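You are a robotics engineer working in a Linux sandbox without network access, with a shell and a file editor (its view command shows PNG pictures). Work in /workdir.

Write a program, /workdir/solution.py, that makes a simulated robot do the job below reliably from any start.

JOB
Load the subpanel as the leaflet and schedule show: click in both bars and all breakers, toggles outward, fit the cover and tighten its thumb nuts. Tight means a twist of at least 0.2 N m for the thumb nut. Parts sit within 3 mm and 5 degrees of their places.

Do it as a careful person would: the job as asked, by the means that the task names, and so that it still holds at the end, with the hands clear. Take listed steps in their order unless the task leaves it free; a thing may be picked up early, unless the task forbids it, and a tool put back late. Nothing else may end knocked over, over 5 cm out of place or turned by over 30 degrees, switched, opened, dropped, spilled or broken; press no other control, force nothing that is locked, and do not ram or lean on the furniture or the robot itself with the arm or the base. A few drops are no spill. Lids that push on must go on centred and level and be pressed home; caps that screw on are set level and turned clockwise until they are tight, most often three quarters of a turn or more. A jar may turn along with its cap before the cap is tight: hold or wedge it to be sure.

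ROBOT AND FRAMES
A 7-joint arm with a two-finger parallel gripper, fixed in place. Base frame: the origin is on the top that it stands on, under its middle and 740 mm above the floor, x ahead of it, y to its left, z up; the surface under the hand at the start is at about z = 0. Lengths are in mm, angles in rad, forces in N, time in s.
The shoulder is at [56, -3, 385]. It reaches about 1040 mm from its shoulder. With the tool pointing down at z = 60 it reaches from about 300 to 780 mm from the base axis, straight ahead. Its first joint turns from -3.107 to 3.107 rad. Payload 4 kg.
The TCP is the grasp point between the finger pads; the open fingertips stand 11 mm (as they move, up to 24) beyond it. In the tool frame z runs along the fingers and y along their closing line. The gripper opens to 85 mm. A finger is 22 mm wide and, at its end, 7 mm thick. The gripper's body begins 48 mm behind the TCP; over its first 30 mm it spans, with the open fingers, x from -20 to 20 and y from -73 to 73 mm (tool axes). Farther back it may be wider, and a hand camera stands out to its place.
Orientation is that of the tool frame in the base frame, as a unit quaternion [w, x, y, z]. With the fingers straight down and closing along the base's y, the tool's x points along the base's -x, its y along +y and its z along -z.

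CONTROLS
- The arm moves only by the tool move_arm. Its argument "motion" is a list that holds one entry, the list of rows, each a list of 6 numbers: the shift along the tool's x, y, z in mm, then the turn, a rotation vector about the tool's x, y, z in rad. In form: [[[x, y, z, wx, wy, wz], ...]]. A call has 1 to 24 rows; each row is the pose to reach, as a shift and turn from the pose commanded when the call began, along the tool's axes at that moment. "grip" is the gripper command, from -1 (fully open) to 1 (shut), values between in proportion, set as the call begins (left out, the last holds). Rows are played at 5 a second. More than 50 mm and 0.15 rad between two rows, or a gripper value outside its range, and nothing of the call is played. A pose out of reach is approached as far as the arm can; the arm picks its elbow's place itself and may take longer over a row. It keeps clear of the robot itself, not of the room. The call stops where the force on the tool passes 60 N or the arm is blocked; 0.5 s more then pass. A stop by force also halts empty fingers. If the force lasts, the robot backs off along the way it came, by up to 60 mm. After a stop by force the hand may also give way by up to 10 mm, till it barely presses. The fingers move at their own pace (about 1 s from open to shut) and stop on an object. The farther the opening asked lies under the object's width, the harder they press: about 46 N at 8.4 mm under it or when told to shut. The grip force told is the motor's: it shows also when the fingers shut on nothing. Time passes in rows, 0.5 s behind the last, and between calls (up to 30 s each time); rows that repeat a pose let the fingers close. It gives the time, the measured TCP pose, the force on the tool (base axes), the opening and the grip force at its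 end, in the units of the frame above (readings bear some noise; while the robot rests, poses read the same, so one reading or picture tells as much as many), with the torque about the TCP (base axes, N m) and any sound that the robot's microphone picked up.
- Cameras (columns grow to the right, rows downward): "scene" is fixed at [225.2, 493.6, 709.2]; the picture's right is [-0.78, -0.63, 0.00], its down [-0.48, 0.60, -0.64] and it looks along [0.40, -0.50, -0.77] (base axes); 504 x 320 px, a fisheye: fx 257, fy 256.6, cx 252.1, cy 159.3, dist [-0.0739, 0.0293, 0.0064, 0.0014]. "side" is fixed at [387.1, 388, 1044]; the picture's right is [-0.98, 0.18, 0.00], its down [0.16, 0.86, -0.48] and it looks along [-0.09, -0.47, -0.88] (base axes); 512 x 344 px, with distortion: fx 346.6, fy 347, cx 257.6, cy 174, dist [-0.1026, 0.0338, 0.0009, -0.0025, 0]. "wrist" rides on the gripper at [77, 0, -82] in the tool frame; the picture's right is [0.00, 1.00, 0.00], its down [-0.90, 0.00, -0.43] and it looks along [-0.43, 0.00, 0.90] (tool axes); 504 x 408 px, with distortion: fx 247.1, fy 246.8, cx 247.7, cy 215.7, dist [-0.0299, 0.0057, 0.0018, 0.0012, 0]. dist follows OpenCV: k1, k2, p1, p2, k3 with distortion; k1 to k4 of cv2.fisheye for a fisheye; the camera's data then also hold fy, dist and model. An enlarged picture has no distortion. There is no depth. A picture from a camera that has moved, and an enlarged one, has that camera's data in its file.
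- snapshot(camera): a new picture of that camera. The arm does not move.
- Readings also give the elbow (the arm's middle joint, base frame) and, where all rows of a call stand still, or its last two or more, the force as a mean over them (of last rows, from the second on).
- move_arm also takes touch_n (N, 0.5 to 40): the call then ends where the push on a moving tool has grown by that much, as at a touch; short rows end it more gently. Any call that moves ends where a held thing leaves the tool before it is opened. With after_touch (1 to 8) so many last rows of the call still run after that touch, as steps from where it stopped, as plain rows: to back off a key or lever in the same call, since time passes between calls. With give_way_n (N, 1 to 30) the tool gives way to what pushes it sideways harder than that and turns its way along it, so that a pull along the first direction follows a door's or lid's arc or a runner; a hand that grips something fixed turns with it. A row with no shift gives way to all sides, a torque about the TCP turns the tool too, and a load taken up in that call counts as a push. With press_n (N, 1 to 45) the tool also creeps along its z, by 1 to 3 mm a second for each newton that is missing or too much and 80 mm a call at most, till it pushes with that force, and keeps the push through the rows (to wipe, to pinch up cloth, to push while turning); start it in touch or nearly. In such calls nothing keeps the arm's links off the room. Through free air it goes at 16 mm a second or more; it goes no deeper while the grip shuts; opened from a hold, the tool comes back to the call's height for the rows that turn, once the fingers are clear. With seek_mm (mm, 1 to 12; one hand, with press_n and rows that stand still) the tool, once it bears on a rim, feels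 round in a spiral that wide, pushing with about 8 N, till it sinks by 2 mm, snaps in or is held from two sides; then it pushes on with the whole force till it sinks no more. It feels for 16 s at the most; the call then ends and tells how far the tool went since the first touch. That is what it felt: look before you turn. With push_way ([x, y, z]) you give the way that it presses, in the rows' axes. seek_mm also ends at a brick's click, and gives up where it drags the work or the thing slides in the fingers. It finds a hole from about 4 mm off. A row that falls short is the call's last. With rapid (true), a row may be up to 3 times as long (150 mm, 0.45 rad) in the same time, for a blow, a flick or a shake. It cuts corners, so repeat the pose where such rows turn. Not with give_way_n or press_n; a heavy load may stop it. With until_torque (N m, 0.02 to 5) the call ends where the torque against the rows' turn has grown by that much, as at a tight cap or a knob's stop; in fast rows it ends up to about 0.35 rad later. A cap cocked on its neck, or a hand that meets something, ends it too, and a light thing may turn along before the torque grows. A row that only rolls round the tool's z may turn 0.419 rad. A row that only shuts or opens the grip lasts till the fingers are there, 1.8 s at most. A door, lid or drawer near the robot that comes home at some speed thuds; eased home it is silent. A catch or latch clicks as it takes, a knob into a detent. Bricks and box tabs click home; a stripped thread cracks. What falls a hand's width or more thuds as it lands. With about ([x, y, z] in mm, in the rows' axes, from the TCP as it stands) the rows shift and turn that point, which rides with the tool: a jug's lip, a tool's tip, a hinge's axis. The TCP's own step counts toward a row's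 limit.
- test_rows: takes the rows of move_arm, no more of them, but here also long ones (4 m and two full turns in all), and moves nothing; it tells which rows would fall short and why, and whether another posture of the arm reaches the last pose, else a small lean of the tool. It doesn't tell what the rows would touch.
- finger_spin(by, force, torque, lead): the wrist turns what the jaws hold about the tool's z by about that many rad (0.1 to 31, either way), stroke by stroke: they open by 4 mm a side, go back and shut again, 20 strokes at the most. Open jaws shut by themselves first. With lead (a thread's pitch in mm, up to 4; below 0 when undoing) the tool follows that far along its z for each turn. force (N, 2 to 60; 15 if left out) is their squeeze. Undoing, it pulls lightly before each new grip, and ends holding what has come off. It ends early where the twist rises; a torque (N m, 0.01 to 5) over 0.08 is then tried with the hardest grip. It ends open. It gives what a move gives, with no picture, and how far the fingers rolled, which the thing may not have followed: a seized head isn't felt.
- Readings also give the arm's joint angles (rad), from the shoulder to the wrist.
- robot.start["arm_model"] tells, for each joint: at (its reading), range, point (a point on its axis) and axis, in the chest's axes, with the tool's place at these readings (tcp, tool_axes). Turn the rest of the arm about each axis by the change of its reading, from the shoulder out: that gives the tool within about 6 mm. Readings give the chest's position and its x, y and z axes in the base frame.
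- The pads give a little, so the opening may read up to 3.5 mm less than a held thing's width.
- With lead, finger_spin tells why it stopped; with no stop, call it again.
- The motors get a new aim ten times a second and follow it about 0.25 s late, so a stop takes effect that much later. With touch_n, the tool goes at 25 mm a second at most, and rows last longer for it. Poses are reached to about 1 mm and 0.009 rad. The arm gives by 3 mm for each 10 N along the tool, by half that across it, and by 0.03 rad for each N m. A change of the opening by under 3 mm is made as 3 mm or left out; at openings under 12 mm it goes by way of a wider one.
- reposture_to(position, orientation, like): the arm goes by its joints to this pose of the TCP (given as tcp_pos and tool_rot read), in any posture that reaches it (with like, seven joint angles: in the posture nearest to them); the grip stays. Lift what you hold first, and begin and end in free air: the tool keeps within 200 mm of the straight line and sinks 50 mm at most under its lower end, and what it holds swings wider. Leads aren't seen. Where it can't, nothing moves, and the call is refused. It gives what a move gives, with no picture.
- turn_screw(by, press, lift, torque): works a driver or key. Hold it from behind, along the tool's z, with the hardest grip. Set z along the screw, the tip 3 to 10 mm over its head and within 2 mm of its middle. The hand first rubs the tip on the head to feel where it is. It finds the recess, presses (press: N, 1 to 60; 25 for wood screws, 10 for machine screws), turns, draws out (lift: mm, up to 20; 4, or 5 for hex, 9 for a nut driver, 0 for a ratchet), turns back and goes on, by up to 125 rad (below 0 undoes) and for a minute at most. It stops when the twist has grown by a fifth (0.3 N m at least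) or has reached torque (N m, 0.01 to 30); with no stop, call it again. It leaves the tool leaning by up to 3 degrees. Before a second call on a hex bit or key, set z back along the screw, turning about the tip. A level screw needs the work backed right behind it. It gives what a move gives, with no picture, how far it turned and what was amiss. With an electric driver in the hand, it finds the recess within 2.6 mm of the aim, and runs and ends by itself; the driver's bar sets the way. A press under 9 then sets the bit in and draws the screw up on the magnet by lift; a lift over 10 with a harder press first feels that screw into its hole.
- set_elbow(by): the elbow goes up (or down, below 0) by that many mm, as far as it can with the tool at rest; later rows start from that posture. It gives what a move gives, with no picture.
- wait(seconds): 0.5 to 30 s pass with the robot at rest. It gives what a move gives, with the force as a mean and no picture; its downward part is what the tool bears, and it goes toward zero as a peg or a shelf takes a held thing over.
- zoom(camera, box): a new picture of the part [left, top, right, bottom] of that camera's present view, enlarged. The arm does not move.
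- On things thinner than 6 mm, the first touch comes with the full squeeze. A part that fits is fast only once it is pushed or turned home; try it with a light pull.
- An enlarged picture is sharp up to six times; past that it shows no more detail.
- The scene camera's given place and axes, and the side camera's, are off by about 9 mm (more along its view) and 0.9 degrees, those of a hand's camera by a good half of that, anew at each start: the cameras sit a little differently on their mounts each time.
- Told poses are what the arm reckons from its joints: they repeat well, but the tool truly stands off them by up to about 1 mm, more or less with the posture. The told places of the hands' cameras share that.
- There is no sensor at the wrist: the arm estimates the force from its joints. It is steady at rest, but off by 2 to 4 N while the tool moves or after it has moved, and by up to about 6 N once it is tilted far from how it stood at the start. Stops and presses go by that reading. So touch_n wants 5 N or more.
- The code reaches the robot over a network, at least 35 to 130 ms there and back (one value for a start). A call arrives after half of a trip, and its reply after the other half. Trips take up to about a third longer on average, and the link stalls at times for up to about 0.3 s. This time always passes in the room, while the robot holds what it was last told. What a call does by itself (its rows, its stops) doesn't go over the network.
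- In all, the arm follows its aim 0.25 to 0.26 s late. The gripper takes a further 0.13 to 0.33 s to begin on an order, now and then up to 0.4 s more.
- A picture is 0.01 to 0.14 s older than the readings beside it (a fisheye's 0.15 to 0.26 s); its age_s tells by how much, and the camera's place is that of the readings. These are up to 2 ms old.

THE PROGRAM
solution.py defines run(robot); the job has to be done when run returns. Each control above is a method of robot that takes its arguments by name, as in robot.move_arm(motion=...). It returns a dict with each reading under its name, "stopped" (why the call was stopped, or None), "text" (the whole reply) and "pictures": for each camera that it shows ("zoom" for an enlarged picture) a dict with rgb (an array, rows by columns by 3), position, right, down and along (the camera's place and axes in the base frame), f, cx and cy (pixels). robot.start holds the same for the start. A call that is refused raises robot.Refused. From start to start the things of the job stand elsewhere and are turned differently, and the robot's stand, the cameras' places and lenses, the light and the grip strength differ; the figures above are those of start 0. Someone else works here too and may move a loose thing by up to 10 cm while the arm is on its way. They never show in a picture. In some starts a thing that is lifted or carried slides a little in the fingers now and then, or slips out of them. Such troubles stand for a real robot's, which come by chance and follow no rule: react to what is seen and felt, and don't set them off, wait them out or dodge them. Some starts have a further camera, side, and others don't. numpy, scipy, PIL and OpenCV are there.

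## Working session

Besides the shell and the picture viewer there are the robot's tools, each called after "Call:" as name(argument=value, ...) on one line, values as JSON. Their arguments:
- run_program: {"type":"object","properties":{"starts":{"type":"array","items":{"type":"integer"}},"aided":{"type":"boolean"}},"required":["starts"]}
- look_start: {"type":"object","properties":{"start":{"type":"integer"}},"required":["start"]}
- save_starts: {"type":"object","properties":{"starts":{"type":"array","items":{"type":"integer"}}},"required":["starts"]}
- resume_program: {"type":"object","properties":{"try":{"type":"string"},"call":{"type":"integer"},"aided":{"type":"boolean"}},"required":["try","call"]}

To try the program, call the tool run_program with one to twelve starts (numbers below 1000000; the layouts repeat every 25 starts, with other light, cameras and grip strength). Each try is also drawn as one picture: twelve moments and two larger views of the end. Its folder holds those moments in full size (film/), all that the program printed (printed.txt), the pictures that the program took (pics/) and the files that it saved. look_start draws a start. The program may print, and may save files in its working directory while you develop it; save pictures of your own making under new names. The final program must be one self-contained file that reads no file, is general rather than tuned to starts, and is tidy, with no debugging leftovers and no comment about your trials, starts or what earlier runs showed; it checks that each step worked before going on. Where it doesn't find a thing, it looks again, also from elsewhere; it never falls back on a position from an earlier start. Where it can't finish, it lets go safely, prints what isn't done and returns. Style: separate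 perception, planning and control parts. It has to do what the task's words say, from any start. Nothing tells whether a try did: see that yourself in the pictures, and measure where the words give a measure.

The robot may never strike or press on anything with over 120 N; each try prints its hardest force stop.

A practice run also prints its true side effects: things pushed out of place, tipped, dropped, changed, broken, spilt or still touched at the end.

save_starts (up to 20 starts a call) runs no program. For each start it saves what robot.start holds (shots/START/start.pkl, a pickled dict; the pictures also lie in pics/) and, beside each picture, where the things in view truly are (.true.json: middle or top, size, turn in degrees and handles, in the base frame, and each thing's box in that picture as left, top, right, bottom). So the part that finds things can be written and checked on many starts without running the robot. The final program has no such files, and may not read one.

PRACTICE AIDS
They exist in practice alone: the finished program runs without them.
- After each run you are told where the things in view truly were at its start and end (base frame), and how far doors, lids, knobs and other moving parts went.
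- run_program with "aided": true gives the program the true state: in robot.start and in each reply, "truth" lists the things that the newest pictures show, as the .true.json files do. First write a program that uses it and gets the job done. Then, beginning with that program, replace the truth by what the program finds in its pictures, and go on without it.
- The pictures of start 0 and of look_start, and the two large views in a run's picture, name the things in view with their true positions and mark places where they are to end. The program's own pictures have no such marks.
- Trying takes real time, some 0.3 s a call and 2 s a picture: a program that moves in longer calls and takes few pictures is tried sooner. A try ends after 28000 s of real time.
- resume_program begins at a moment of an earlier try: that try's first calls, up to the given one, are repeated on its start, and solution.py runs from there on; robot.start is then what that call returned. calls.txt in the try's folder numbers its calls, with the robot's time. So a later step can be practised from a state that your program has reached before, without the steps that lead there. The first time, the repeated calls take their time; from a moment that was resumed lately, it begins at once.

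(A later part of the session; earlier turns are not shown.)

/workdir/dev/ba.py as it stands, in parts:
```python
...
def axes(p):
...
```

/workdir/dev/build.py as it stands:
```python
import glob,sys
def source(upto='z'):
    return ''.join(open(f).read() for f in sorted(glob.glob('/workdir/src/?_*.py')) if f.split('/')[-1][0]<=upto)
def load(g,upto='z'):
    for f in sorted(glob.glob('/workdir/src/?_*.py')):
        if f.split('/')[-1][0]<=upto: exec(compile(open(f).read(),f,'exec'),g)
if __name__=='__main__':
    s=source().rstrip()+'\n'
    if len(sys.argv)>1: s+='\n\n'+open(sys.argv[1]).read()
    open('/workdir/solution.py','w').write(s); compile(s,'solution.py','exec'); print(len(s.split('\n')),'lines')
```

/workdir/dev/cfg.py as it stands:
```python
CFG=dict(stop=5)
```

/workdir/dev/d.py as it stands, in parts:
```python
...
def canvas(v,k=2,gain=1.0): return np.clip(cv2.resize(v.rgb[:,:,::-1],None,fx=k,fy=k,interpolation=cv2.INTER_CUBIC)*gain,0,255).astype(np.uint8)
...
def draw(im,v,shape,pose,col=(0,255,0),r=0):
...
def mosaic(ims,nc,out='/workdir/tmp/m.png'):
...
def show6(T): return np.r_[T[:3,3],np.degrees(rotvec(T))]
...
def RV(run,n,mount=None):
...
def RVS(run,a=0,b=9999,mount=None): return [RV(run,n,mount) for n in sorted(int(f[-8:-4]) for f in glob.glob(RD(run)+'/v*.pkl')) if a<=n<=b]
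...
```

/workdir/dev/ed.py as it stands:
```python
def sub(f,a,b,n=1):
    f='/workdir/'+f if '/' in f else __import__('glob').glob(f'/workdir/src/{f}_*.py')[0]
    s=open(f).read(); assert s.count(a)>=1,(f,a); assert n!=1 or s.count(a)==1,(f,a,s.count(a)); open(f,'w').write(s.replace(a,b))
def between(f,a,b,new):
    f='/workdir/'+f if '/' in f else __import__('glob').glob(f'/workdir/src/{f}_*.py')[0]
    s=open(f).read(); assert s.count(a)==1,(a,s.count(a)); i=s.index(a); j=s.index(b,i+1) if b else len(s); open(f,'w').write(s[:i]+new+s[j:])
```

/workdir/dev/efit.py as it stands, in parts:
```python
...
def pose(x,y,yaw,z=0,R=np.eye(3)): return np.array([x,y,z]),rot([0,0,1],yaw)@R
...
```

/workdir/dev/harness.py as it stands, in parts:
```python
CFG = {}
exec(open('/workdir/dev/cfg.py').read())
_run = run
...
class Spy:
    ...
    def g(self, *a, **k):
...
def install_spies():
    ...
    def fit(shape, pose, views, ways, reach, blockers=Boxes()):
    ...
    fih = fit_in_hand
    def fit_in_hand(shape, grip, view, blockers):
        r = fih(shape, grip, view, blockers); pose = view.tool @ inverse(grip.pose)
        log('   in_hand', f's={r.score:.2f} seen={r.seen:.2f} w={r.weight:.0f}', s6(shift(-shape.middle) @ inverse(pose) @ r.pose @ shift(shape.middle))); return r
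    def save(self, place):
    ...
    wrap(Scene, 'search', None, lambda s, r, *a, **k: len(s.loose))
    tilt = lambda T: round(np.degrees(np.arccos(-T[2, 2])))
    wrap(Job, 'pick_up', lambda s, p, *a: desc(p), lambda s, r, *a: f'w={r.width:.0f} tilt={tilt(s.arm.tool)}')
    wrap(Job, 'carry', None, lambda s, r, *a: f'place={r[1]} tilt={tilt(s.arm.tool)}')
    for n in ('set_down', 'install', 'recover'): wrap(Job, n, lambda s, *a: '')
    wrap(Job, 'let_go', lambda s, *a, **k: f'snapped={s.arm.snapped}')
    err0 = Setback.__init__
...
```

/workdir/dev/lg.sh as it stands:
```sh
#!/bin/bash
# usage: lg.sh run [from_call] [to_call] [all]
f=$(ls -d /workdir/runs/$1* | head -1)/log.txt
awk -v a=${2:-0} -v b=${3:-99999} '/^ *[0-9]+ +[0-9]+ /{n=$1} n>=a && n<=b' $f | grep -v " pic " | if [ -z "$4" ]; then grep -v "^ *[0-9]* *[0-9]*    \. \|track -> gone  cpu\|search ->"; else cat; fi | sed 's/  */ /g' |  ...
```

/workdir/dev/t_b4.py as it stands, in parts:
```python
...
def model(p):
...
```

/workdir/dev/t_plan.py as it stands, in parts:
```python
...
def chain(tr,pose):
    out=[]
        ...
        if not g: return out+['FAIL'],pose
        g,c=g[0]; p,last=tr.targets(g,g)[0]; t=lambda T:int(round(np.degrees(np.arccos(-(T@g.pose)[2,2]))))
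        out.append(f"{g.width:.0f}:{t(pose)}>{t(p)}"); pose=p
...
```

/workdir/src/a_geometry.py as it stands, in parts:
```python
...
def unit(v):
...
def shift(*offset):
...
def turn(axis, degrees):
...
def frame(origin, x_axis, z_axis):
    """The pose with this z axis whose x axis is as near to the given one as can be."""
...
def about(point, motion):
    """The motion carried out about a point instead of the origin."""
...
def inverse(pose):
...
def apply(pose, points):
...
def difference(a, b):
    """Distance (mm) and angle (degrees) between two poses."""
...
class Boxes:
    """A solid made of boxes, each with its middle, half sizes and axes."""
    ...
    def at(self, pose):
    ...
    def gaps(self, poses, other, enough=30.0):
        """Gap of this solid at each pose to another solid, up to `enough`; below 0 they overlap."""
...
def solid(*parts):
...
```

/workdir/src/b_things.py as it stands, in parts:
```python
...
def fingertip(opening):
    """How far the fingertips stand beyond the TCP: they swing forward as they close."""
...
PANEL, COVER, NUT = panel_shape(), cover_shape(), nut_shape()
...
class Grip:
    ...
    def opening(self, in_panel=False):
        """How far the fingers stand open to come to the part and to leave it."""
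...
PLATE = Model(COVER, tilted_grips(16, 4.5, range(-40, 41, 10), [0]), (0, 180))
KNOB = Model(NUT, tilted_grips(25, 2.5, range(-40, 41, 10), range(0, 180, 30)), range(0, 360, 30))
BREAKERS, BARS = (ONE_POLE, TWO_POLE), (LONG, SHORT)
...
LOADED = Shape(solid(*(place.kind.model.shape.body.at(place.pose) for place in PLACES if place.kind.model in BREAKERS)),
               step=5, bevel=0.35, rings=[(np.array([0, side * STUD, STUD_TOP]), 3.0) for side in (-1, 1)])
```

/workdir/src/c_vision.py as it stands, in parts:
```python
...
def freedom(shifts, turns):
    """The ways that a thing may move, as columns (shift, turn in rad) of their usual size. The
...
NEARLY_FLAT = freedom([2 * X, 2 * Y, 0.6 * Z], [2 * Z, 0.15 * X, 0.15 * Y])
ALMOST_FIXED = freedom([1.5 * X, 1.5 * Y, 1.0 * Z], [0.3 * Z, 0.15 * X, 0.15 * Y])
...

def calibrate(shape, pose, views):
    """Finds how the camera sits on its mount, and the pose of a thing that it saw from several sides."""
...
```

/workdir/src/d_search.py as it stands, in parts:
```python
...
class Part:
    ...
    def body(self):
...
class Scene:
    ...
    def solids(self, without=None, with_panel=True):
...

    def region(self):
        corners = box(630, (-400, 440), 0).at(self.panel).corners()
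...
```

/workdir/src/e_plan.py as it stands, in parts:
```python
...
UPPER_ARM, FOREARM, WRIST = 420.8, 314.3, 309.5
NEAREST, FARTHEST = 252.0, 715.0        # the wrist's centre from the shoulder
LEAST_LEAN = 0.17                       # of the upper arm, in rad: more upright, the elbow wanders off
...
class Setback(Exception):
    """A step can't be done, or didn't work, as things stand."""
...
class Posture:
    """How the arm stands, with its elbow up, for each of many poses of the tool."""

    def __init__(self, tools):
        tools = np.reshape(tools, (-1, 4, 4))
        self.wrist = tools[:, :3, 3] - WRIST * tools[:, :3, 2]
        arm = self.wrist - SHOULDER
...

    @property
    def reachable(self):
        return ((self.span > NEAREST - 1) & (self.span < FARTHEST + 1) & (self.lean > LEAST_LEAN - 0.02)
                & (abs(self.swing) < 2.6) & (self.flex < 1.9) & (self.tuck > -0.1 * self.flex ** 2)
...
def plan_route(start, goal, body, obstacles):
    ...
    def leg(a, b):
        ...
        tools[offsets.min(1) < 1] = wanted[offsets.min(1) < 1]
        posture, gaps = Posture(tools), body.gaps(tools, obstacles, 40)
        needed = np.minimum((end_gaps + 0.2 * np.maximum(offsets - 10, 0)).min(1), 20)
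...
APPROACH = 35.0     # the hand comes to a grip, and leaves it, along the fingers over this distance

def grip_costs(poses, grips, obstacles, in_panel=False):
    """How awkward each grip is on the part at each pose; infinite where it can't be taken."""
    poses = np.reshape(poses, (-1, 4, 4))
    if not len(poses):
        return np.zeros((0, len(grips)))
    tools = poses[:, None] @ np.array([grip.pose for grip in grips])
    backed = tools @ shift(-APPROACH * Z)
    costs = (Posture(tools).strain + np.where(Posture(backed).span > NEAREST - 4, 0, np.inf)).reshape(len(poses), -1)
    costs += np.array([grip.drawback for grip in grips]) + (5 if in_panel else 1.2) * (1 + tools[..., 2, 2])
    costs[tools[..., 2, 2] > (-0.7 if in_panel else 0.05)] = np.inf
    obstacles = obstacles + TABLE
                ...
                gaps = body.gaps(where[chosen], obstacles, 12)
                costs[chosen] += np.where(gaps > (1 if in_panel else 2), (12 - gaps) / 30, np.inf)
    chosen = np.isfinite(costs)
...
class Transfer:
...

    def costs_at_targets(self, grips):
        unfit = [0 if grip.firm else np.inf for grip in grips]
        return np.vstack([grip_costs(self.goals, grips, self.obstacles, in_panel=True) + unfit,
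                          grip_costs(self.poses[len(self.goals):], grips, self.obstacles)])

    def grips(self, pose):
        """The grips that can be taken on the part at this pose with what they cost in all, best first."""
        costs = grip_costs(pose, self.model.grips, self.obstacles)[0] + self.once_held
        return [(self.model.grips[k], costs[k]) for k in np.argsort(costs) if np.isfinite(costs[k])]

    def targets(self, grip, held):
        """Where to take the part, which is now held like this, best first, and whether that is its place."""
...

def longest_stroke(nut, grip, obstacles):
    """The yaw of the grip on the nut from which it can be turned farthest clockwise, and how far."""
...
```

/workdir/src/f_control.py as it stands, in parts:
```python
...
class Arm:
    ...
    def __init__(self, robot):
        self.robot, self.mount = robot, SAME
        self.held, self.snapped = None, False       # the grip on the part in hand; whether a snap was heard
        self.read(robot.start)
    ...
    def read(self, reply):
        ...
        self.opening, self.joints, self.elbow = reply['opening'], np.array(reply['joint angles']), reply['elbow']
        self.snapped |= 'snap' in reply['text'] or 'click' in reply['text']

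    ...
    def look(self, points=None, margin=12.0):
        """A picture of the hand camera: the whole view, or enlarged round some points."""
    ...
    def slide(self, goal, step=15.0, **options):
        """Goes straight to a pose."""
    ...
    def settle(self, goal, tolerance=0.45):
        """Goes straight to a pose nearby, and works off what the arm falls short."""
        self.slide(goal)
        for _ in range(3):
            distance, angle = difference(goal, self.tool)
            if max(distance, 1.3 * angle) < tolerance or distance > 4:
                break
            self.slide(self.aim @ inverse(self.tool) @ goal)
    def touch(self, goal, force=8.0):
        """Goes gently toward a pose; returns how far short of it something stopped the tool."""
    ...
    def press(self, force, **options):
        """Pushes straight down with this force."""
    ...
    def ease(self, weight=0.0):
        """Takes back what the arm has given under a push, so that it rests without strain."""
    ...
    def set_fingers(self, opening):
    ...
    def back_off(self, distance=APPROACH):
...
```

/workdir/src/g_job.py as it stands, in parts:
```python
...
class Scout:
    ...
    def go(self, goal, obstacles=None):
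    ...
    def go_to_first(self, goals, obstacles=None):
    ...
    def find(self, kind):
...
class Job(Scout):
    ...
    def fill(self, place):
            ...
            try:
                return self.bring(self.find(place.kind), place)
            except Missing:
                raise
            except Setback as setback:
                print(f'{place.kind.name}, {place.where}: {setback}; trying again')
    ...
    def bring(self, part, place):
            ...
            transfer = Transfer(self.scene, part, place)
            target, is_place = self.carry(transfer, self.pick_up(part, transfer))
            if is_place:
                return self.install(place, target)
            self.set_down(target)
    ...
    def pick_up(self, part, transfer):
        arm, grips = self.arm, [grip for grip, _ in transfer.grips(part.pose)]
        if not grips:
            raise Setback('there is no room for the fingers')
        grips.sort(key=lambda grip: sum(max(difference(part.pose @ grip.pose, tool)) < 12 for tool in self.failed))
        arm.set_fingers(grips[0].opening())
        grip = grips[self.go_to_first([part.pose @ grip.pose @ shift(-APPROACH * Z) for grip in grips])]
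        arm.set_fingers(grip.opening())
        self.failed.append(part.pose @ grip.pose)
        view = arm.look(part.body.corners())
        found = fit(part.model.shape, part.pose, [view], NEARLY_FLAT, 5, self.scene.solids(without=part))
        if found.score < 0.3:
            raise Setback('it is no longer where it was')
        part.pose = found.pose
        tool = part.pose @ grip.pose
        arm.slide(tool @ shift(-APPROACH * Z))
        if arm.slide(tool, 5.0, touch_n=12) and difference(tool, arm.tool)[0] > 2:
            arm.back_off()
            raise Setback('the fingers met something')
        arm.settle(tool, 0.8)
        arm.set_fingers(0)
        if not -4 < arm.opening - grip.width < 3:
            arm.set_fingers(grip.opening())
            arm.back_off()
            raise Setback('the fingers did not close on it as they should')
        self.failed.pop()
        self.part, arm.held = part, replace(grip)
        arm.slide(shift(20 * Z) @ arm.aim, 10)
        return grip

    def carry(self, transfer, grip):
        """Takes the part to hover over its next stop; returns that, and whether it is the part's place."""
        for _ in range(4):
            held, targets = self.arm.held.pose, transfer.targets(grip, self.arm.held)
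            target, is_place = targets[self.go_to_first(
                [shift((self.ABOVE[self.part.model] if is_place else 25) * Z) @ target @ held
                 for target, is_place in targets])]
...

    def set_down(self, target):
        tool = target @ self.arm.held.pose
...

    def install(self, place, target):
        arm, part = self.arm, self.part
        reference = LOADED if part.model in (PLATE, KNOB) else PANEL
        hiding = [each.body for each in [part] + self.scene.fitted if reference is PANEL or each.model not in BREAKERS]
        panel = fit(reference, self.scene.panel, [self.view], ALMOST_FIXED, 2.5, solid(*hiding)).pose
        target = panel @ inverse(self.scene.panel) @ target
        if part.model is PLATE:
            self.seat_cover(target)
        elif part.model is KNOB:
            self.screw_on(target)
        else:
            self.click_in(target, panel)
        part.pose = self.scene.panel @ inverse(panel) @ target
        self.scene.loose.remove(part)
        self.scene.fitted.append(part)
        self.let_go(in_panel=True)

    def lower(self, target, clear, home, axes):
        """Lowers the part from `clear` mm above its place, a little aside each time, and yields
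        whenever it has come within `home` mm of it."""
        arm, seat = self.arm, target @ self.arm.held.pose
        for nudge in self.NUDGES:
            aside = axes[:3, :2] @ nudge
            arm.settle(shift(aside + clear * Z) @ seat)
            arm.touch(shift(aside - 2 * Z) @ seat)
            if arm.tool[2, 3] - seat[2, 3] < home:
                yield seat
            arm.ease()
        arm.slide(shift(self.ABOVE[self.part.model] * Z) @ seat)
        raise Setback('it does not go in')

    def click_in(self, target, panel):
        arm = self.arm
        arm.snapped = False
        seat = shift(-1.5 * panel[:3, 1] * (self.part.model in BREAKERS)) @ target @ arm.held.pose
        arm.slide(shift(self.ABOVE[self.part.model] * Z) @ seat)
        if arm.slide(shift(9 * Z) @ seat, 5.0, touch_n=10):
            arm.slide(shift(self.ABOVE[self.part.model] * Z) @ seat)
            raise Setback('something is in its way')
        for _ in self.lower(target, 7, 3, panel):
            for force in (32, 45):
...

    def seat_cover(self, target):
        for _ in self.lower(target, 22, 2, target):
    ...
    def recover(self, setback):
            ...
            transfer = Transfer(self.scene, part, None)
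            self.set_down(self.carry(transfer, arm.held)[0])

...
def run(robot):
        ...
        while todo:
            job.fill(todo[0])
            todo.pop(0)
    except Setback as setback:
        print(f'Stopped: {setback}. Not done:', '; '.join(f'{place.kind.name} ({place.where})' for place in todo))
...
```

```bash
cd /workdir && sed -i 's/np.arccos(-T\[2, 2\])/np.arccos(np.clip(-T[2, 2], -1, 1))/' dev/harness.py && cat > dev/v_hold.py <<'EOF'
from d import *
run=sys.argv[1]; ims=[]
for n in map(int,sys.argv[2:]):
    v=RV(run,n); im=canvas(v,1.5,1.5); sh=v.part.model.shape; g=Grip(*v.d['held'])
    f=fit_in_hand(sh,g,v,Boxes()); draw(im,v,sh,v.tool@inverse(g.pose),(0,0,255)); draw(im,v,sh,f.pose)
    t=[t for t in v.d['truth'] if np.linalg.norm(np.array(t.get('centre',[0,0,0]))-apply(f.pose,sh.middle))<40] if v.d['truth'] else []
    print(n,apply(v.tool@inverse(g.pose),sh.middle),apply(f.pose,sh.middle),round(np.degrees(np.arccos(f.pose[2,2])),1),[(x['centre'],x['tilt']) for x in t])
    cv2.putText(im,str(n),(4,16),0,.6,(0,0,255),2); ims.append(im)
mosaic(ims,2)
EOF
python dev/v_hold.py 024_start2 204 244 246 303; dev/lg.sh 024_start2 246 271 all
```

```text
204 [361.77 183.41 123.28] [361.79 183.   123.46] 1.6 [([362.0, 184.0, 124.0], 0)]
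244 [323.86 183.89 123.45] [326.79 183.46 123.73] 7.4 [([324.0, 185.0, 124.0], 0)]
246 [324.22 184.   123.14] [320.75 183.96 122.32] 4.3 [([321.0, 185.0, 124.0], 8)]
303 [298.84 184.82 124.65] [298.34 184.31 125.03] 1.1 [([298.0, 186.0, 124.0], 1)]
 246 465 in_hand s=0.63 seen=0.39 w=335 [-0. 3.5 -0.8 4.3 -0.2 -0.2]
 246 465 carry -> place=True tilt=7 cpu=2.3
 246 465 install 
 246 465 fit install s=0.59 seen=0.25 [ 0.4 1.2 -0. -0. -0. -0. ]
 247 467 . 2 p [325.7 185.8 159. ] F [-1.2 -0.3 -2.2] Tz 0.2 op 42.0 q [ 0.7 0.5 0.1 2.2 -0.1 0.5 -0.4] el 752
 248 471 . 14 touch_n=10 p [325.8 185.1 90.6] F [-1.1 0.4 -0.3] Tz 0.15 op 42.0 q [ 0.6 0.7 0. 2.2 -0.2 0.3 -0.4] el 707
 249 471 . 1 p [326.4 185.1 89.5] F [-2. -0.4 -0.2] Tz 0.11 op 42.0 q [ 0.6 0.7 0. 2.2 -0.2 0.3 -0.4] el 706
 250 472 . 1 p [326.4 185.1 89.6] F [-3.4 -0.3 -1.1] Tz 0.09 op 42.0 q [ 0.6 0.7 0. 2.2 -0.2 0.3 -0.4] el 706
 251 473 . 1 p [326.3 185.1 89.7] F [-5.3 -0.6 -1.1] Tz 0.05 op 42.0 q [ 0.6 0.7 0. 2.2 -0.2 0.3 -0.4] el 706
 252 474 . 1 p [326.4 185. 89.7] F [-6.7 0.8 -0.5] Tz 0.01 op 42.0 q [ 0.6 0.7 0. 2.2 -0.2 0.3 -0.4] el 706
 253 475 . 4 touch_n=8.0 p [326.5 185.1 86.4] F [-1.3 -0.8 -0.5] Tz 0.05 op 42.0 q [ 0.6 0.7 0. 2.2 -0.2 0.3 -0.4] el 703 stopped in row 4: touch
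 254 476 . 1 p [326.5 184.9 90.2] F [-0.5 -1.2 -1.5] Tz 0.0 op 42.0 q [ 0.6 0.7 0. 2.2 -0.2 0.3 -0.4] el 706
 255 477 . 1 p [326.5 185. 89.8] F [-0.3 -1. -1.3] Tz 0.0 op 42.0 q [ 0.6 0.7 0. 2.2 -0.2 0.3 -0.4] el 706
 256 478 . 3 touch_n=8.0 p [326.2 184.8 85.7] F [-0.4 -1. 0.5] Tz 0.03 op 42.0 q [ 0.6 0.7 0. 2.2 -0.2 0.3 -0.4] el 703 stopped in row 3: touch
 257 480 . 5 press_n=32 push_way= p [326.3 184.6 85.4] F [-4.6 -5.1 32.4] Tz 0.01 op 42.0 q [ 0.6 0.7 0. 2.2 -0.2 0.3 -0.4] el 702
 258 481 . 5 press_n=45 push_way= p [326.3 184.7 85.3] F [-5.9 -5.8 41.4] Tz -0.22 op 42.0 q [ 0.6 0.7 0. 2.2 -0.2 0.3 -0.4] el 702
 259 482 . 1 p [326.1 184.5 85.3] F [-1.2 -0.6 5.6] Tz 0.06 op 42.0 q [ 0.6 0.7 0. 2.2 -0.2 0.2 -0.4] el 703
 260 483 . 1 p [326.3 184.7 86.1] F [-3.5 0. -2. ] Tz 0.01 op 42.0 q [ 0.6 0.7 0. 2.2 -0.2 0.3 -0.4] el 703
 261 484 . 2 touch_n=8.0 p [326.4 184.9 86. ] F [-3.1 -0.5 0.1] Tz 0.01 op 42.0 q [ 0.6 0.7 0. 2.2 -0.2 0.3 -0.4] el 702 stopped in row 2: touch
 262 485 . 1 p [326.5 184.8 88.5] F [-4.7 2. -4.3] Tz -0.04 op 42.0 q [ 0.6 0.7 0. 2.2 -0.2 0.3 -0.4] el 704
 263 486 . 1 p [329.9 184.4 91.3] F [-2.8 1.2 -0.5] Tz -0.03 op 42.0 q [ 0.6 0.7 0. 2.2 -0.2 0.3 -0.4] el 707 heard: pop
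 264 486 . 1 p [328.8 184.4 90.7] F [0.3 2.6 1.9] Tz 0.01 op 42.0 q [ 0.6 0.7 0. 2.2 -0.2 0.3 -0.4] el 707
 265 487 . 1 p [327. 184.4 89. ] F [ 0.2 2.2 -1.8] Tz -0.06 op 42.0 q [ 0.6 0.7 0. 2.2 -0.2 0.3 -0.4] el 705
 266 489 . 3 touch_n=8.0 p [326.7 184.5 85.1] F [-0.5 1.5 0.9] Tz -0.01 op 42.0 q [ 0.6 0.7 0. 2.2 -0.2 0.3 -0.4] el 702 stopped in row 3: touch
 267 490 . 5 press_n=32 push_way= p [326.7 184.9 81.1] F [-7. -1.2 30.1] Tz 0.23 op 42.0 q [ 0.6 0.7 0. 2.2 -0.2 0.2 -0.4] el 699 heard: snap
 267 490 let_go snapped=True
 268 491 . 1 p [326.3 184.9 81.2] F [-1.8 0.6 5.7] Tz -0.04 op 42.0 q [ 0.6 0.7 0. 2.2 -0.2 0.2 -0.4] el 700
 269 492 . 1 p [326.3 184.9 81.2] F [-0.9 1.4 -0.1] Tz -0.01 op 42.0 q [ 0.6 0.7 0. 2.2 -0.2 0.2 -0.4] el 700
 270 493 . 1 grip=-0.13 p [325.7 183.2 81.2] F [-1.1 -0.9 0.9] Tz -0.04 op 48.5 q [ 0.6 0.7 0. 2.2 -0.2 0.3 -0.4] el 699
 271 494 . 3 p [328.4 183.9 116.6] F [-0.8 -0.4 -0.8] Tz -0.08 op 48.5 q [ 0.6 0.6 0.1 2.2 -0.2 0.4 -0.4] el 725
 271 494 fill ===== 4 ground fault breaker left column, place 3
 271 494 inspect <ground fa [145 355 12] -y s=0.51 g=1.3 mis=0.09/0.45>
```

View /workdir/tmp/m.png

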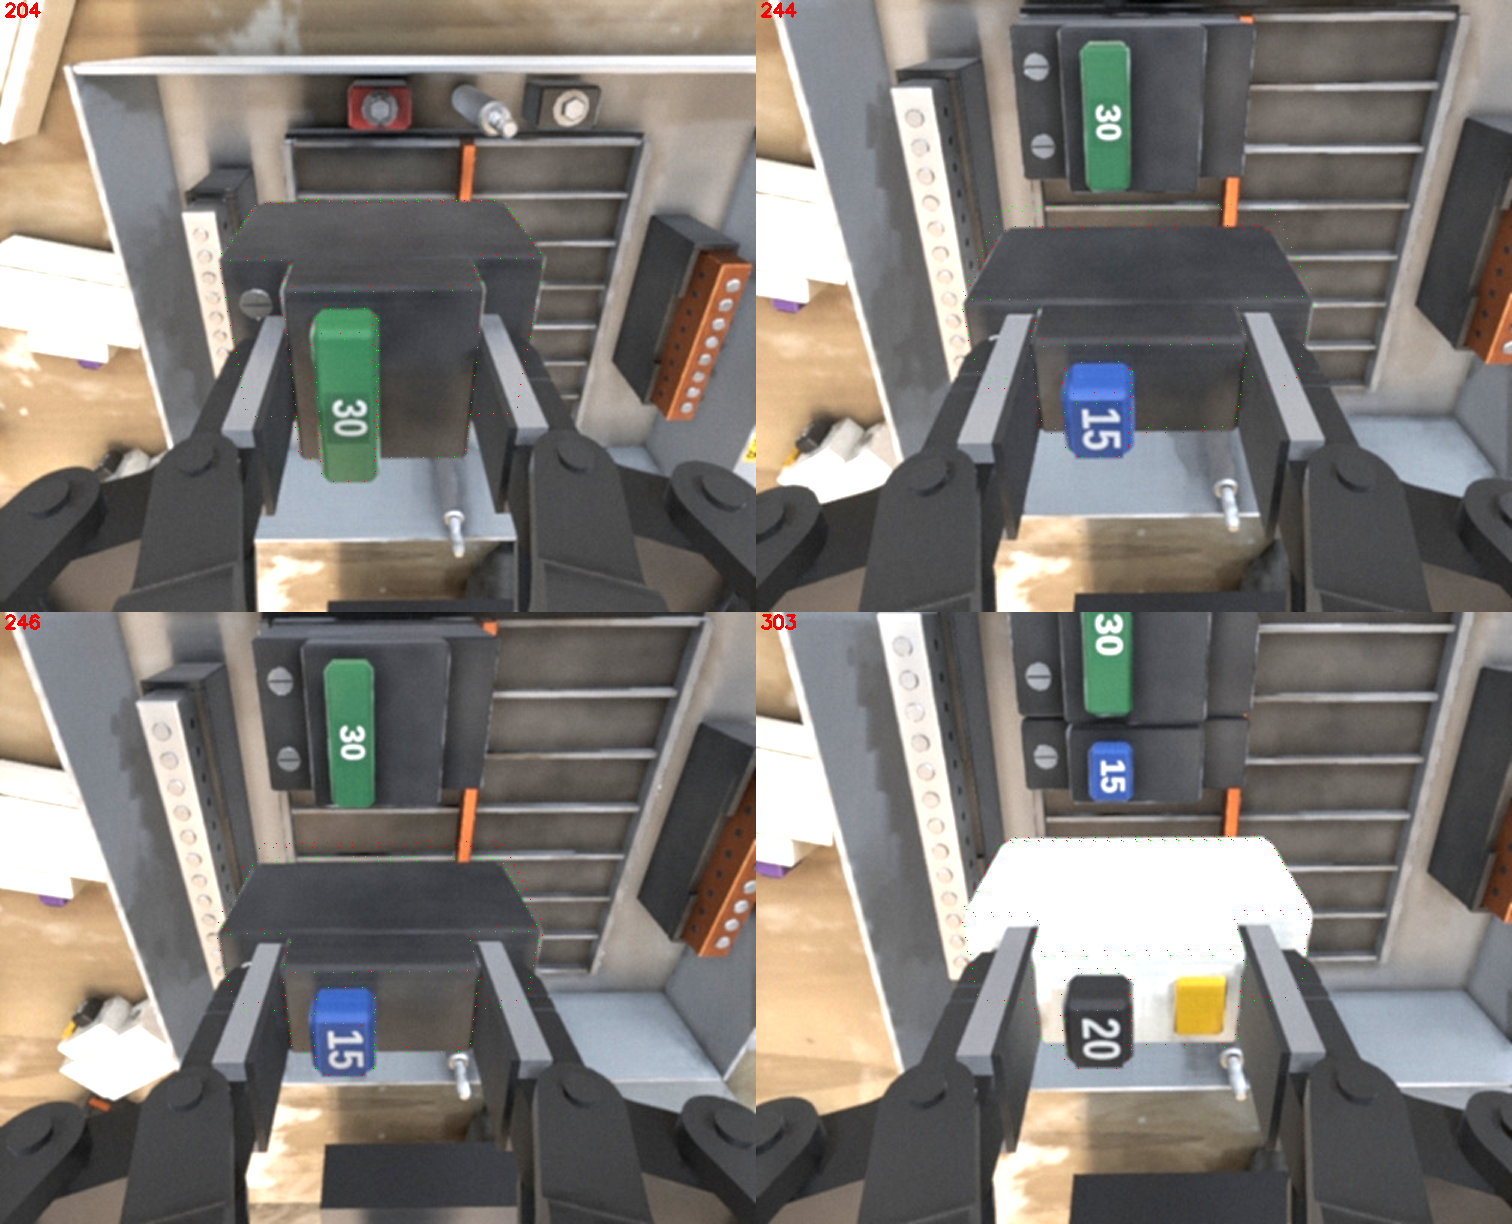

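```bash
cd /workdir && cat > /tmp/e.py <<'EOF'
import sys; sys.path.insert(0,'/workdir/dev')
from ed import *
between('c','def fit_in_hand(','def calibrate(','''def fit_in_hand(shape, grip, was_up, view, blockers):
    """Where a part lies between the pads, and whether it has slid there. Unless it has, its slant and
    its height along `was_up` (in its own frame) are known from the table that it was taken off."""
    pose, closing = view.tool @ inverse(grip.pose), view.tool[:3, 1]
    up = pose[:3, :3] @ was_up
    level = np.cross(closing, up)
    unmoved = fit(shape, pose, [view], freedom([2 * level, 0.6 * up, 0.5 * closing],
                                               [0.15 * closing, 0.3 * up, 0.15 * level]), 4, blockers)
    ways = freedom([2 * level, 2 * up, 0.5 * closing], [2.5 * closing, 0.4 * up, 0.4 * level])
    pinch = apply(view.tool, (fingertip(grip.width) - 7) * Z)
    guesses = [shift(-drop * unit(Z - closing * closing[2])) @ about(pinch, turn(closing, angle)) @ pose
               for drop in range(0, 36, 5) for angle in np.r_[-45:46:7.5]]
    moved = max((fit(shape, guess, [view], ways, 4, blockers) for guess in guesses
                 if shape.body.at(guess).distance(pinch[None]).min() < 9), key=lambda each: each.weight, default=unmoved)
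    return (moved, True) if moved.weight > 1.35 * unmoved.weight + 20 else (unmoved, False)


''')
between('g','    def carry(','    def set_down(','''    def carry(self, transfer):
        """Takes the part to hover over its next stop; returns that, and whether it is the part's place."""
        for _ in range(4):
            targets = transfer.targets(self.arm.held)
            target, is_place = targets[self.go_to_first(
                [shift((self.ABOVE[self.part.model] if is_place else 25) * Z) @ target @ self.arm.held.pose
                 for target, is_place in targets])]
            if self.check_hold(target):
                return target, is_place
        raise Setback('it keeps sliding in the fingers')

    def check_hold(self, target):
        """Measures how the part lies in the fingers, in a picture that also shows where it is to go.
        Tells whether it has stayed put; if not, this grip no longer serves to fit it."""
        arm, part, shape = self.arm, self.part, self.part.model.shape
        corners = shape.body.corners()
        self.view = arm.look(np.vstack([apply(arm.tool @ inverse(arm.held.pose), corners), apply(target, corners)]), 45)
        found, slid = fit_in_hand(shape, arm.held, part.pose[2, :3], self.view, self.scene.solids(without=part))
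        if found.score < 0.25:
            raise Setback('it cannot be made out in the fingers')
        arm.held.pose = inverse(found.pose) @ self.view.tool
        arm.held.firm &= not slid
        return not slid

''')
sub('g','''            target, is_place = self.carry(transfer, self.pick_up(part, transfer))
''','''            self.pick_up(part, transfer)
            target, is_place = self.carry(transfer)
''')
sub('g','''        arm.slide(shift(20 * Z) @ arm.aim, 10)
        return grip
''','''        arm.slide(shift(20 * Z) @ arm.aim, 10)
''')
sub('g','self.carry(transfer, arm.held)[0]','self.carry(transfer)[0]')
sub('g','''        self.part, arm.held = part, replace(grip)''','''        self.part, arm.held = part, replace(grip, pose=inverse(part.pose) @ arm.tool)''')
between('e','    def targets(self','def longest_stroke','''    def targets(self, held):
        """Where to take the part, which is held like this, best first, and whether that is its place."""
        costs = self.costs_at_targets([held], leeway=1.5)[:, 0] + self.remaining
        return [(self.poses[k], k < len(self.goals)) for k in np.argsort(costs) if np.isfinite(costs[k])]


''')
sub('e','def costs_at_targets(self, grips):','def costs_at_targets(self, grips, leeway=0.0):')
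sub('e','''self.obstacles, in_panel=True) + unfit,
                          grip_costs(self.poses[len(self.goals):], grips, self.obstacles)])''','''self.obstacles, True, leeway) + unfit,
                          grip_costs(self.poses[len(self.goals):], grips, self.obstacles, False, leeway)])''')
sub('e','def grip_costs(poses, grips, obstacles, in_panel=False):','def grip_costs(poses, grips, obstacles, in_panel=False, leeway=0.0):')
sub('e','''infinite where it can't be taken."""
    poses = np.reshape(poses, (-1, 4, 4))
    if not''','''infinite where it can't be taken.
    A grip that is already taken gets some leeway, since it is never quite as planned."""
    poses = np.reshape(poses, (-1, 4, 4))
    if not''')
sub('e','costs = (Posture(tools).strain + np.where(Posture(backed).span > NEAREST - 4, 0, np.inf)).reshape(len(poses), -1)',
 'costs = (Posture(tools, 1 - leeway).strain + np.where(Posture(backed).span > NEAREST - 4, 0, np.inf))\n    costs = costs.reshape(len(poses), -1)')
sub('e','gaps > (1 if in_panel else 2),','gaps > (1 if in_panel else 2) - leeway,')
sub('e','tools[..., 2, 2] > (-0.7 if in_panel else 0.05)]','tools[..., 2, 2] > (-0.7 if in_panel else 0.05) + 0.02 * leeway]')
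sub('e','''    """How the arm stands, with its elbow up, for each of many poses of the tool."""

    def __init__(self, tools):
        tools = np.reshape(tools, (-1, 4, 4))
''','''    """How the arm stands, with its elbow up, for each of many poses of the tool. With a `reserve`
    of 1 the poses have to keep a little farther from the arm's limits, with -1 they may come nearer."""

    def __init__(self, tools, reserve=0.0):
        tools, self.reserve = np.reshape(tools, (-1, 4, 4)), reserve
''')
between('e','        return ((self.span > NEAREST - 1)','    @property\n    def strain','''        room = [(self.span - NEAREST) / 3, (FARTHEST - self.span) / 3, (self.lean - LEAST_LEAN) / 0.02,
                (2.6 - abs(self.swing)) / 0.02, (1.9 - self.flex) / 0.02, (self.tuck + 0.1 * self.flex ** 2) / 0.02,
                (2.8 - abs(self.roll)) / 0.02, (2.8 - abs(self.roll - self.wring)) / 0.02]
        return np.min(room, axis=0) > self.reserve

''')
sub('e','posture, gaps = Posture(tools), body.gaps(tools, obstacles, 40)','posture, gaps = Posture(tools, -1.5), body.gaps(tools, obstacles, 40)')
sub('e','NEAREST, FARTHEST = 252.0, 715.0 ','NEAREST, FARTHEST = 251.0, 720.0 ')
sub('f',"""        self.snapped |= 'snap' in reply['text'] or 'click' in reply['text']""","""        heard = reply['text'].partition('heard')[2]
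        self.snaps += heard.count('snap') + heard.count('click')
        self.pops += heard.count('pop')""")
sub('f',"""        self.held, self.snapped = None, False       # the grip on the part in hand; whether a snap was heard""","""        self.held = None                    # the grip on the part in hand
        self.snaps, self.pops = 0, 0        # how often a part was heard to go home, and to come loose""")
sub('f','''        self.slide(goal)
        for _ in range(3):
            distance, angle = difference(goal, self.tool)
            if max(distance, 1.3 * angle) < tolerance or distance > 4:''','''        self.slide(goal)
        force = self.force
        for _ in range(3):
            distance, angle = difference(goal, self.tool)
            if max(distance, 1.3 * angle) < tolerance or distance > 4 or np.linalg.norm(self.force - force) > 2.5:''')
between('g','    def install(','    def seat_cover(','''    def install(self, place, target):
        arm, part, scene = self.arm, self.part, self.scene
        reference = LOADED if part.model in (PLATE, KNOB) else PANEL
        hiding = solid(part.model.shape.body.at(arm.tool @ inverse(arm.held.pose)),
                       *(each.body for each in scene.fitted if reference is PANEL or each.model not in BREAKERS))
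        panel = fit(reference, scene.panel, [self.view], ALMOST_FIXED, 2.5, hiding).pose
        seen = panel @ inverse(scene.panel) @ target
        if part.model is PLATE:
            self.seat_cover(seen)
        elif part.model is KNOB:
            self.screw_on(seen)
        else:
            self.click_in(seen, panel)
        part.pose = target
        scene.loose.remove(part)
        scene.fitted.append(part)
        scene.move_panel(panel)
        self.let_go(in_panel=True)

    def lower(self, target, clear, home, axes):
        """Lowers the part from `clear` mm above its place, a little aside each time, and yields
        whenever it has come within `home` mm of it."""
        arm, seat = self.arm, target @ self.arm.held.pose
        for nudge in self.NUDGES:
            aside = axes[:3, :2] @ nudge
            arm.settle(shift(aside + clear * Z) @ seat)
            arm.touch(shift(aside - 2 * Z) @ seat)
            if arm.tool[2, 3] - seat[2, 3] < home:
                yield seat
            arm.ease()
            arm.slide(shift((seat[2, 3] + clear - arm.aim[2, 3]) * Z) @ arm.aim)
        arm.slide(shift(self.ABOVE[self.part.model] * Z) @ seat)
        raise Setback('it does not go in')

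    def click_in(self, target, panel):
        arm, snaps = self.arm, self.arm.snaps
        seat = shift(-1.5 * panel[:3, 1] * (self.part.model in BREAKERS)) @ target @ arm.held.pose
        arm.slide(shift(self.ABOVE[self.part.model] * Z) @ seat)
        if arm.slide(shift(9 * Z) @ seat, 5.0, touch_n=10):
            arm.slide(shift(self.ABOVE[self.part.model] * Z) @ seat)
            raise Setback('something is in its way')
        for _ in self.lower(target, 7, 3, panel):
            if self.press_home(snaps):
                return

    def press_home(self, snaps):
        """Presses ever harder until a snap is heard beyond so many; tells whether one was."""
        for force in (32, 45):
            if self.arm.snaps == snaps:
                self.arm.press(force)
        return self.arm.snaps > snaps

    def reseat(self):
        """Presses the fitted parts home again, the nearest first, while one is known to have come loose."""
        arm, here = self.arm, self.arm.tool[:3, 3]
        for part in sorted(self.scene.fitted[:-1], key=lambda each: np.linalg.norm(each.middle - here)):
            if not arm.pops:
                return
            grips = [grip for grip in part.model.grips if grip.firm]
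            grip = grips[grip_costs(part.pose, grips, self.scene.solids(without=part), True).argmin()]
            self.take(part, grip, in_panel=True)
            arm.pops -= self.press_home(arm.snaps)
            self.let_go(in_panel=True)
        arm.pops = 0

''')
between('g','        grips.sort(key=lambda grip: sum(','    def carry(','''        grips.sort(key=lambda grip: sum(max(difference(part.pose @ grip.pose, tool)) < 12 for tool in self.failed))
        self.take(part, grips)
        self.arm.slide(shift(20 * Z) @ self.arm.aim, 10)

    def take(self, part, grips, in_panel=False):
        """Closes the fingers on a part, with the first of these grips that the hand can get to."""
        arm = self.arm
        arm.set_fingers(grips[0].opening(in_panel))
        grip = grips[self.go_to_first([part.pose @ grip.pose @ shift(-APPROACH * Z) for grip in grips])]
        arm.set_fingers(grip.opening(in_panel))
        self.failed.append(part.pose @ grip.pose)
        view = arm.look(part.body.corners())
        found = fit(part.model.shape, part.pose, [view], NEARLY_FLAT, 5, self.scene.solids(without=part))
        if found.score < 0.3:
            raise Setback('it is no longer where it was')
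        part.pose = found.pose
        tool = part.pose @ grip.pose
        arm.slide(tool @ shift(-APPROACH * Z))
        if arm.slide(tool, 5.0, touch_n=12) and difference(tool, arm.tool)[0] > 2:
            arm.back_off()
            raise Setback('the fingers met something')
        arm.settle(tool, 0.8)
        arm.set_fingers(0)
        if not -4 < arm.opening - grip.width < 3:
            arm.set_fingers(grip.opening(in_panel))
            arm.back_off()
            raise Setback('the fingers did not close on it as they should')
        self.failed.pop()
        taken = inverse(part.pose) @ arm.tool
        self.part, arm.held = part, replace(grip, pose=shift(taken[:3, 3] - grip.pose[:3, 3]) @ grip.pose)

''')
sub('g',"        arm, grips = self.arm, [grip for grip, _ in transfer.grips(part.pose)]","        grips = transfer.grips(part.pose)")
sub('e','''at this pose with what they cost in all, best first."""''','''at this pose, best first."""''')
sub('e','return [(self.model.grips[k], costs[k]) for k','return [self.model.grips[k] for k')
sub('dev/t_plan.py','g,c=g[0]; p,last=tr.targets(g,g)[0]','g=g[0]; p,last=tr.targets(g)[0]')
sub('g','''            grip = grips[grip_costs(part.pose, grips, self.scene.solids(without=part), True).argmin()]
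            self.take(part, grip, in_panel=True)''','''            costs = grip_costs(part.pose, grips, self.scene.solids(without=part), True)[0]
            self.take(part, [grips[k] for k in np.argsort(costs)], in_panel=True)''')
sub('g','''            try:
                return self.bring(self.find(place.kind), place)
''','''            try:
                self.bring(self.find(place.kind), place)
                return
''')
sub('g','''            job.fill(todo[0])
''','''            job.fill(todo[0])
            job.reseat()
''')
sub('d','''    def region(self):''','''    def move_panel(self, pose):
        """Takes over a newer sighting of the panel, which stays flat on the table."""
        pose = frame(pose[:3, 3] * (X + Y), pose[:3, 0], Z)
        for part in self.fitted:
            part.pose = pose @ inverse(self.panel) @ part.pose
        self.panel = pose

    def region(self):''')
sub('dev/harness.py',"""    def fit_in_hand(shape, grip, view, blockers):
        r = fih(shape, grip, view, blockers); pose""","""    def fit_in_hand(shape, grip, up, view, blockers):
        r, slid = fih(shape, grip, up, view, blockers); pose""")
sub('dev/harness.py',"r.pose @ shift(shape.middle))); return r","r.pose @ shift(shape.middle)), 'SLID' * slid); return r, slid")
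sub('dev/harness.py',"f'w={r.width:.0f} tilt","f'w={s.arm.held.width:.0f} tilt")
sub('dev/harness.py',"f'snapped={s.arm.snapped}'","f'snaps={s.arm.snaps} pops={s.arm.pops}'")
sub('dev/v_hold.py',"f=fit_in_hand(sh,g,v,Boxes())","f,_=fit_in_hand(sh,g,v.part.pose[2,:3],v,Boxes())")
EOF
python /tmp/e.py; cat > dev/t1.py <<'EOF'
from d import *
for run,ns in (('024_start2',(67,85,101,142,158,178,204,229,244,287,303)),('020',(72,96,127,162))):
  for n in ns:
    v=RV(run,n); sh=v.part.model.shape; g=Grip(*v.d['held']); pose=v.tool@inverse(g.pose)
    prev=[x for x in RVS(run,n-12,n-1) if not x.d['held']][-1]; p=min((p for p in prev.scene.loose if p.model is v.part.model),key=lambda p:np.linalg.norm(p.middle-prev.tool[:3,3]))
    f,slid=fit_in_hand(sh,g,p.pose[2,:3],v,Boxes()); t=min(v.d['truth'],key=lambda t:np.linalg.norm(t['centre']-apply(f.pose,sh.middle)))
    print(n,'%.2f %.2f %.0f'%(f.score,f.seen,f.weight),slid,'before',apply(pose,sh.middle)-t['centre'],'after',apply(f.pose,sh.middle)-t['centre'],show6(inverse(pose)@f.pose)[3:])
EOF
python dev/t1.py; python dev/t_plan.py 1
```

```text
67 0.64 0.17 172 False before [-1.09 -0.95  0.47] after [-1.22 -0.91  0.46] [-0.07 -0.    0.06]
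85 0.54 0.64 179 False before [-2.04 -1.52  0.19] after [-2.4  -1.26 -0.16] [ 0.   -0.03 -0.02]
101 0.54 0.77 251 False before [ 0.02 -0.63 -0.06] after [-0.6  -0.67 -0.01] [-0.02 -0.   -0.36]
142 0.78 0.65 267 False before [-0.11 -0.16 -0.33] after [ 0.75 -0.21  0.56] [-0.13 -0.01  0.01]
158 0.73 0.60 207 False before [-0.55 -1.31  0.17] after [-0.76 -0.27 -0.18] [-0.01  0.01  0.05]
178 0.68 0.68 221 False before [-0.71 -0.71  0.81] after [-0.45 -1.04  0.76] [ 0.06  0.02 -0.08]
204 0.65 0.43 501 True before [-0.23 -0.59 -0.72] after [-0.21 -1.   -0.54] [-1.59 -0.44 -0.24]
229 0.61 0.26 230 False before [0.43 0.5  1.25] after [0.92 0.7  0.59] [-0.01  0.02 -0.  ]
244 0.49 0.40 219 False before [-0.14 -1.11 -0.55] after [ 0.01 -1.28 -0.76] [ 0.07 -0.06 -0.05]
287 0.79 0.20 327 False before [1.66 0.4  0.88] after [1.33 0.77 0.76] [-0.03  0.06 -0.02]
303 0.58 0.39 247 False before [ 0.84 -1.18  0.65] after [ 0.51 -1.67  0.22] [ 0.05 -0.03 -0.04]
72 0.61 0.51 142 False before [ 0.21 -0.71  2.24] after [ 1.11 -0.57 -0.22] [-0.12  0.01  0.01]
96 0.58 0.48 194 False before [-0.2  -0.06  2.81] after [ 0.52 -0.05  0.06] [-0.07  0.08  0.08]
127 0.61 0.75 277 False before [-0.25  0.05 -0.14] after [-1.42  0.17  0.16] [ 0.   -0.01  0.09]
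162 0.77 0.21 129 True before [ 0.39  0.05 25.51] after [-0.85 -3.04  1.85] [0.31 0.06 0.36]
1 17 18:45>45,14:60>30,14:15>15 18:30>60,14:45>45,14:15>15 42:30>60,42:0>0 42:30>60,42:8>8 42:15>75,42:8>8 42:0>0,42:15>75,42:8>8 42:30>60,42:15>15 42:0>0,42:30>60,42:22>22 42:15>75,42:0>0 42:0>0,42:30>60,42:8>8 42:15>75,42:8>8 42:0>0,42:75>15 42:15>15,42:15>75,42:15>15 76:0>0,42:15>75,42:22>22 16:10>10 25:0>0 25:30>30
```

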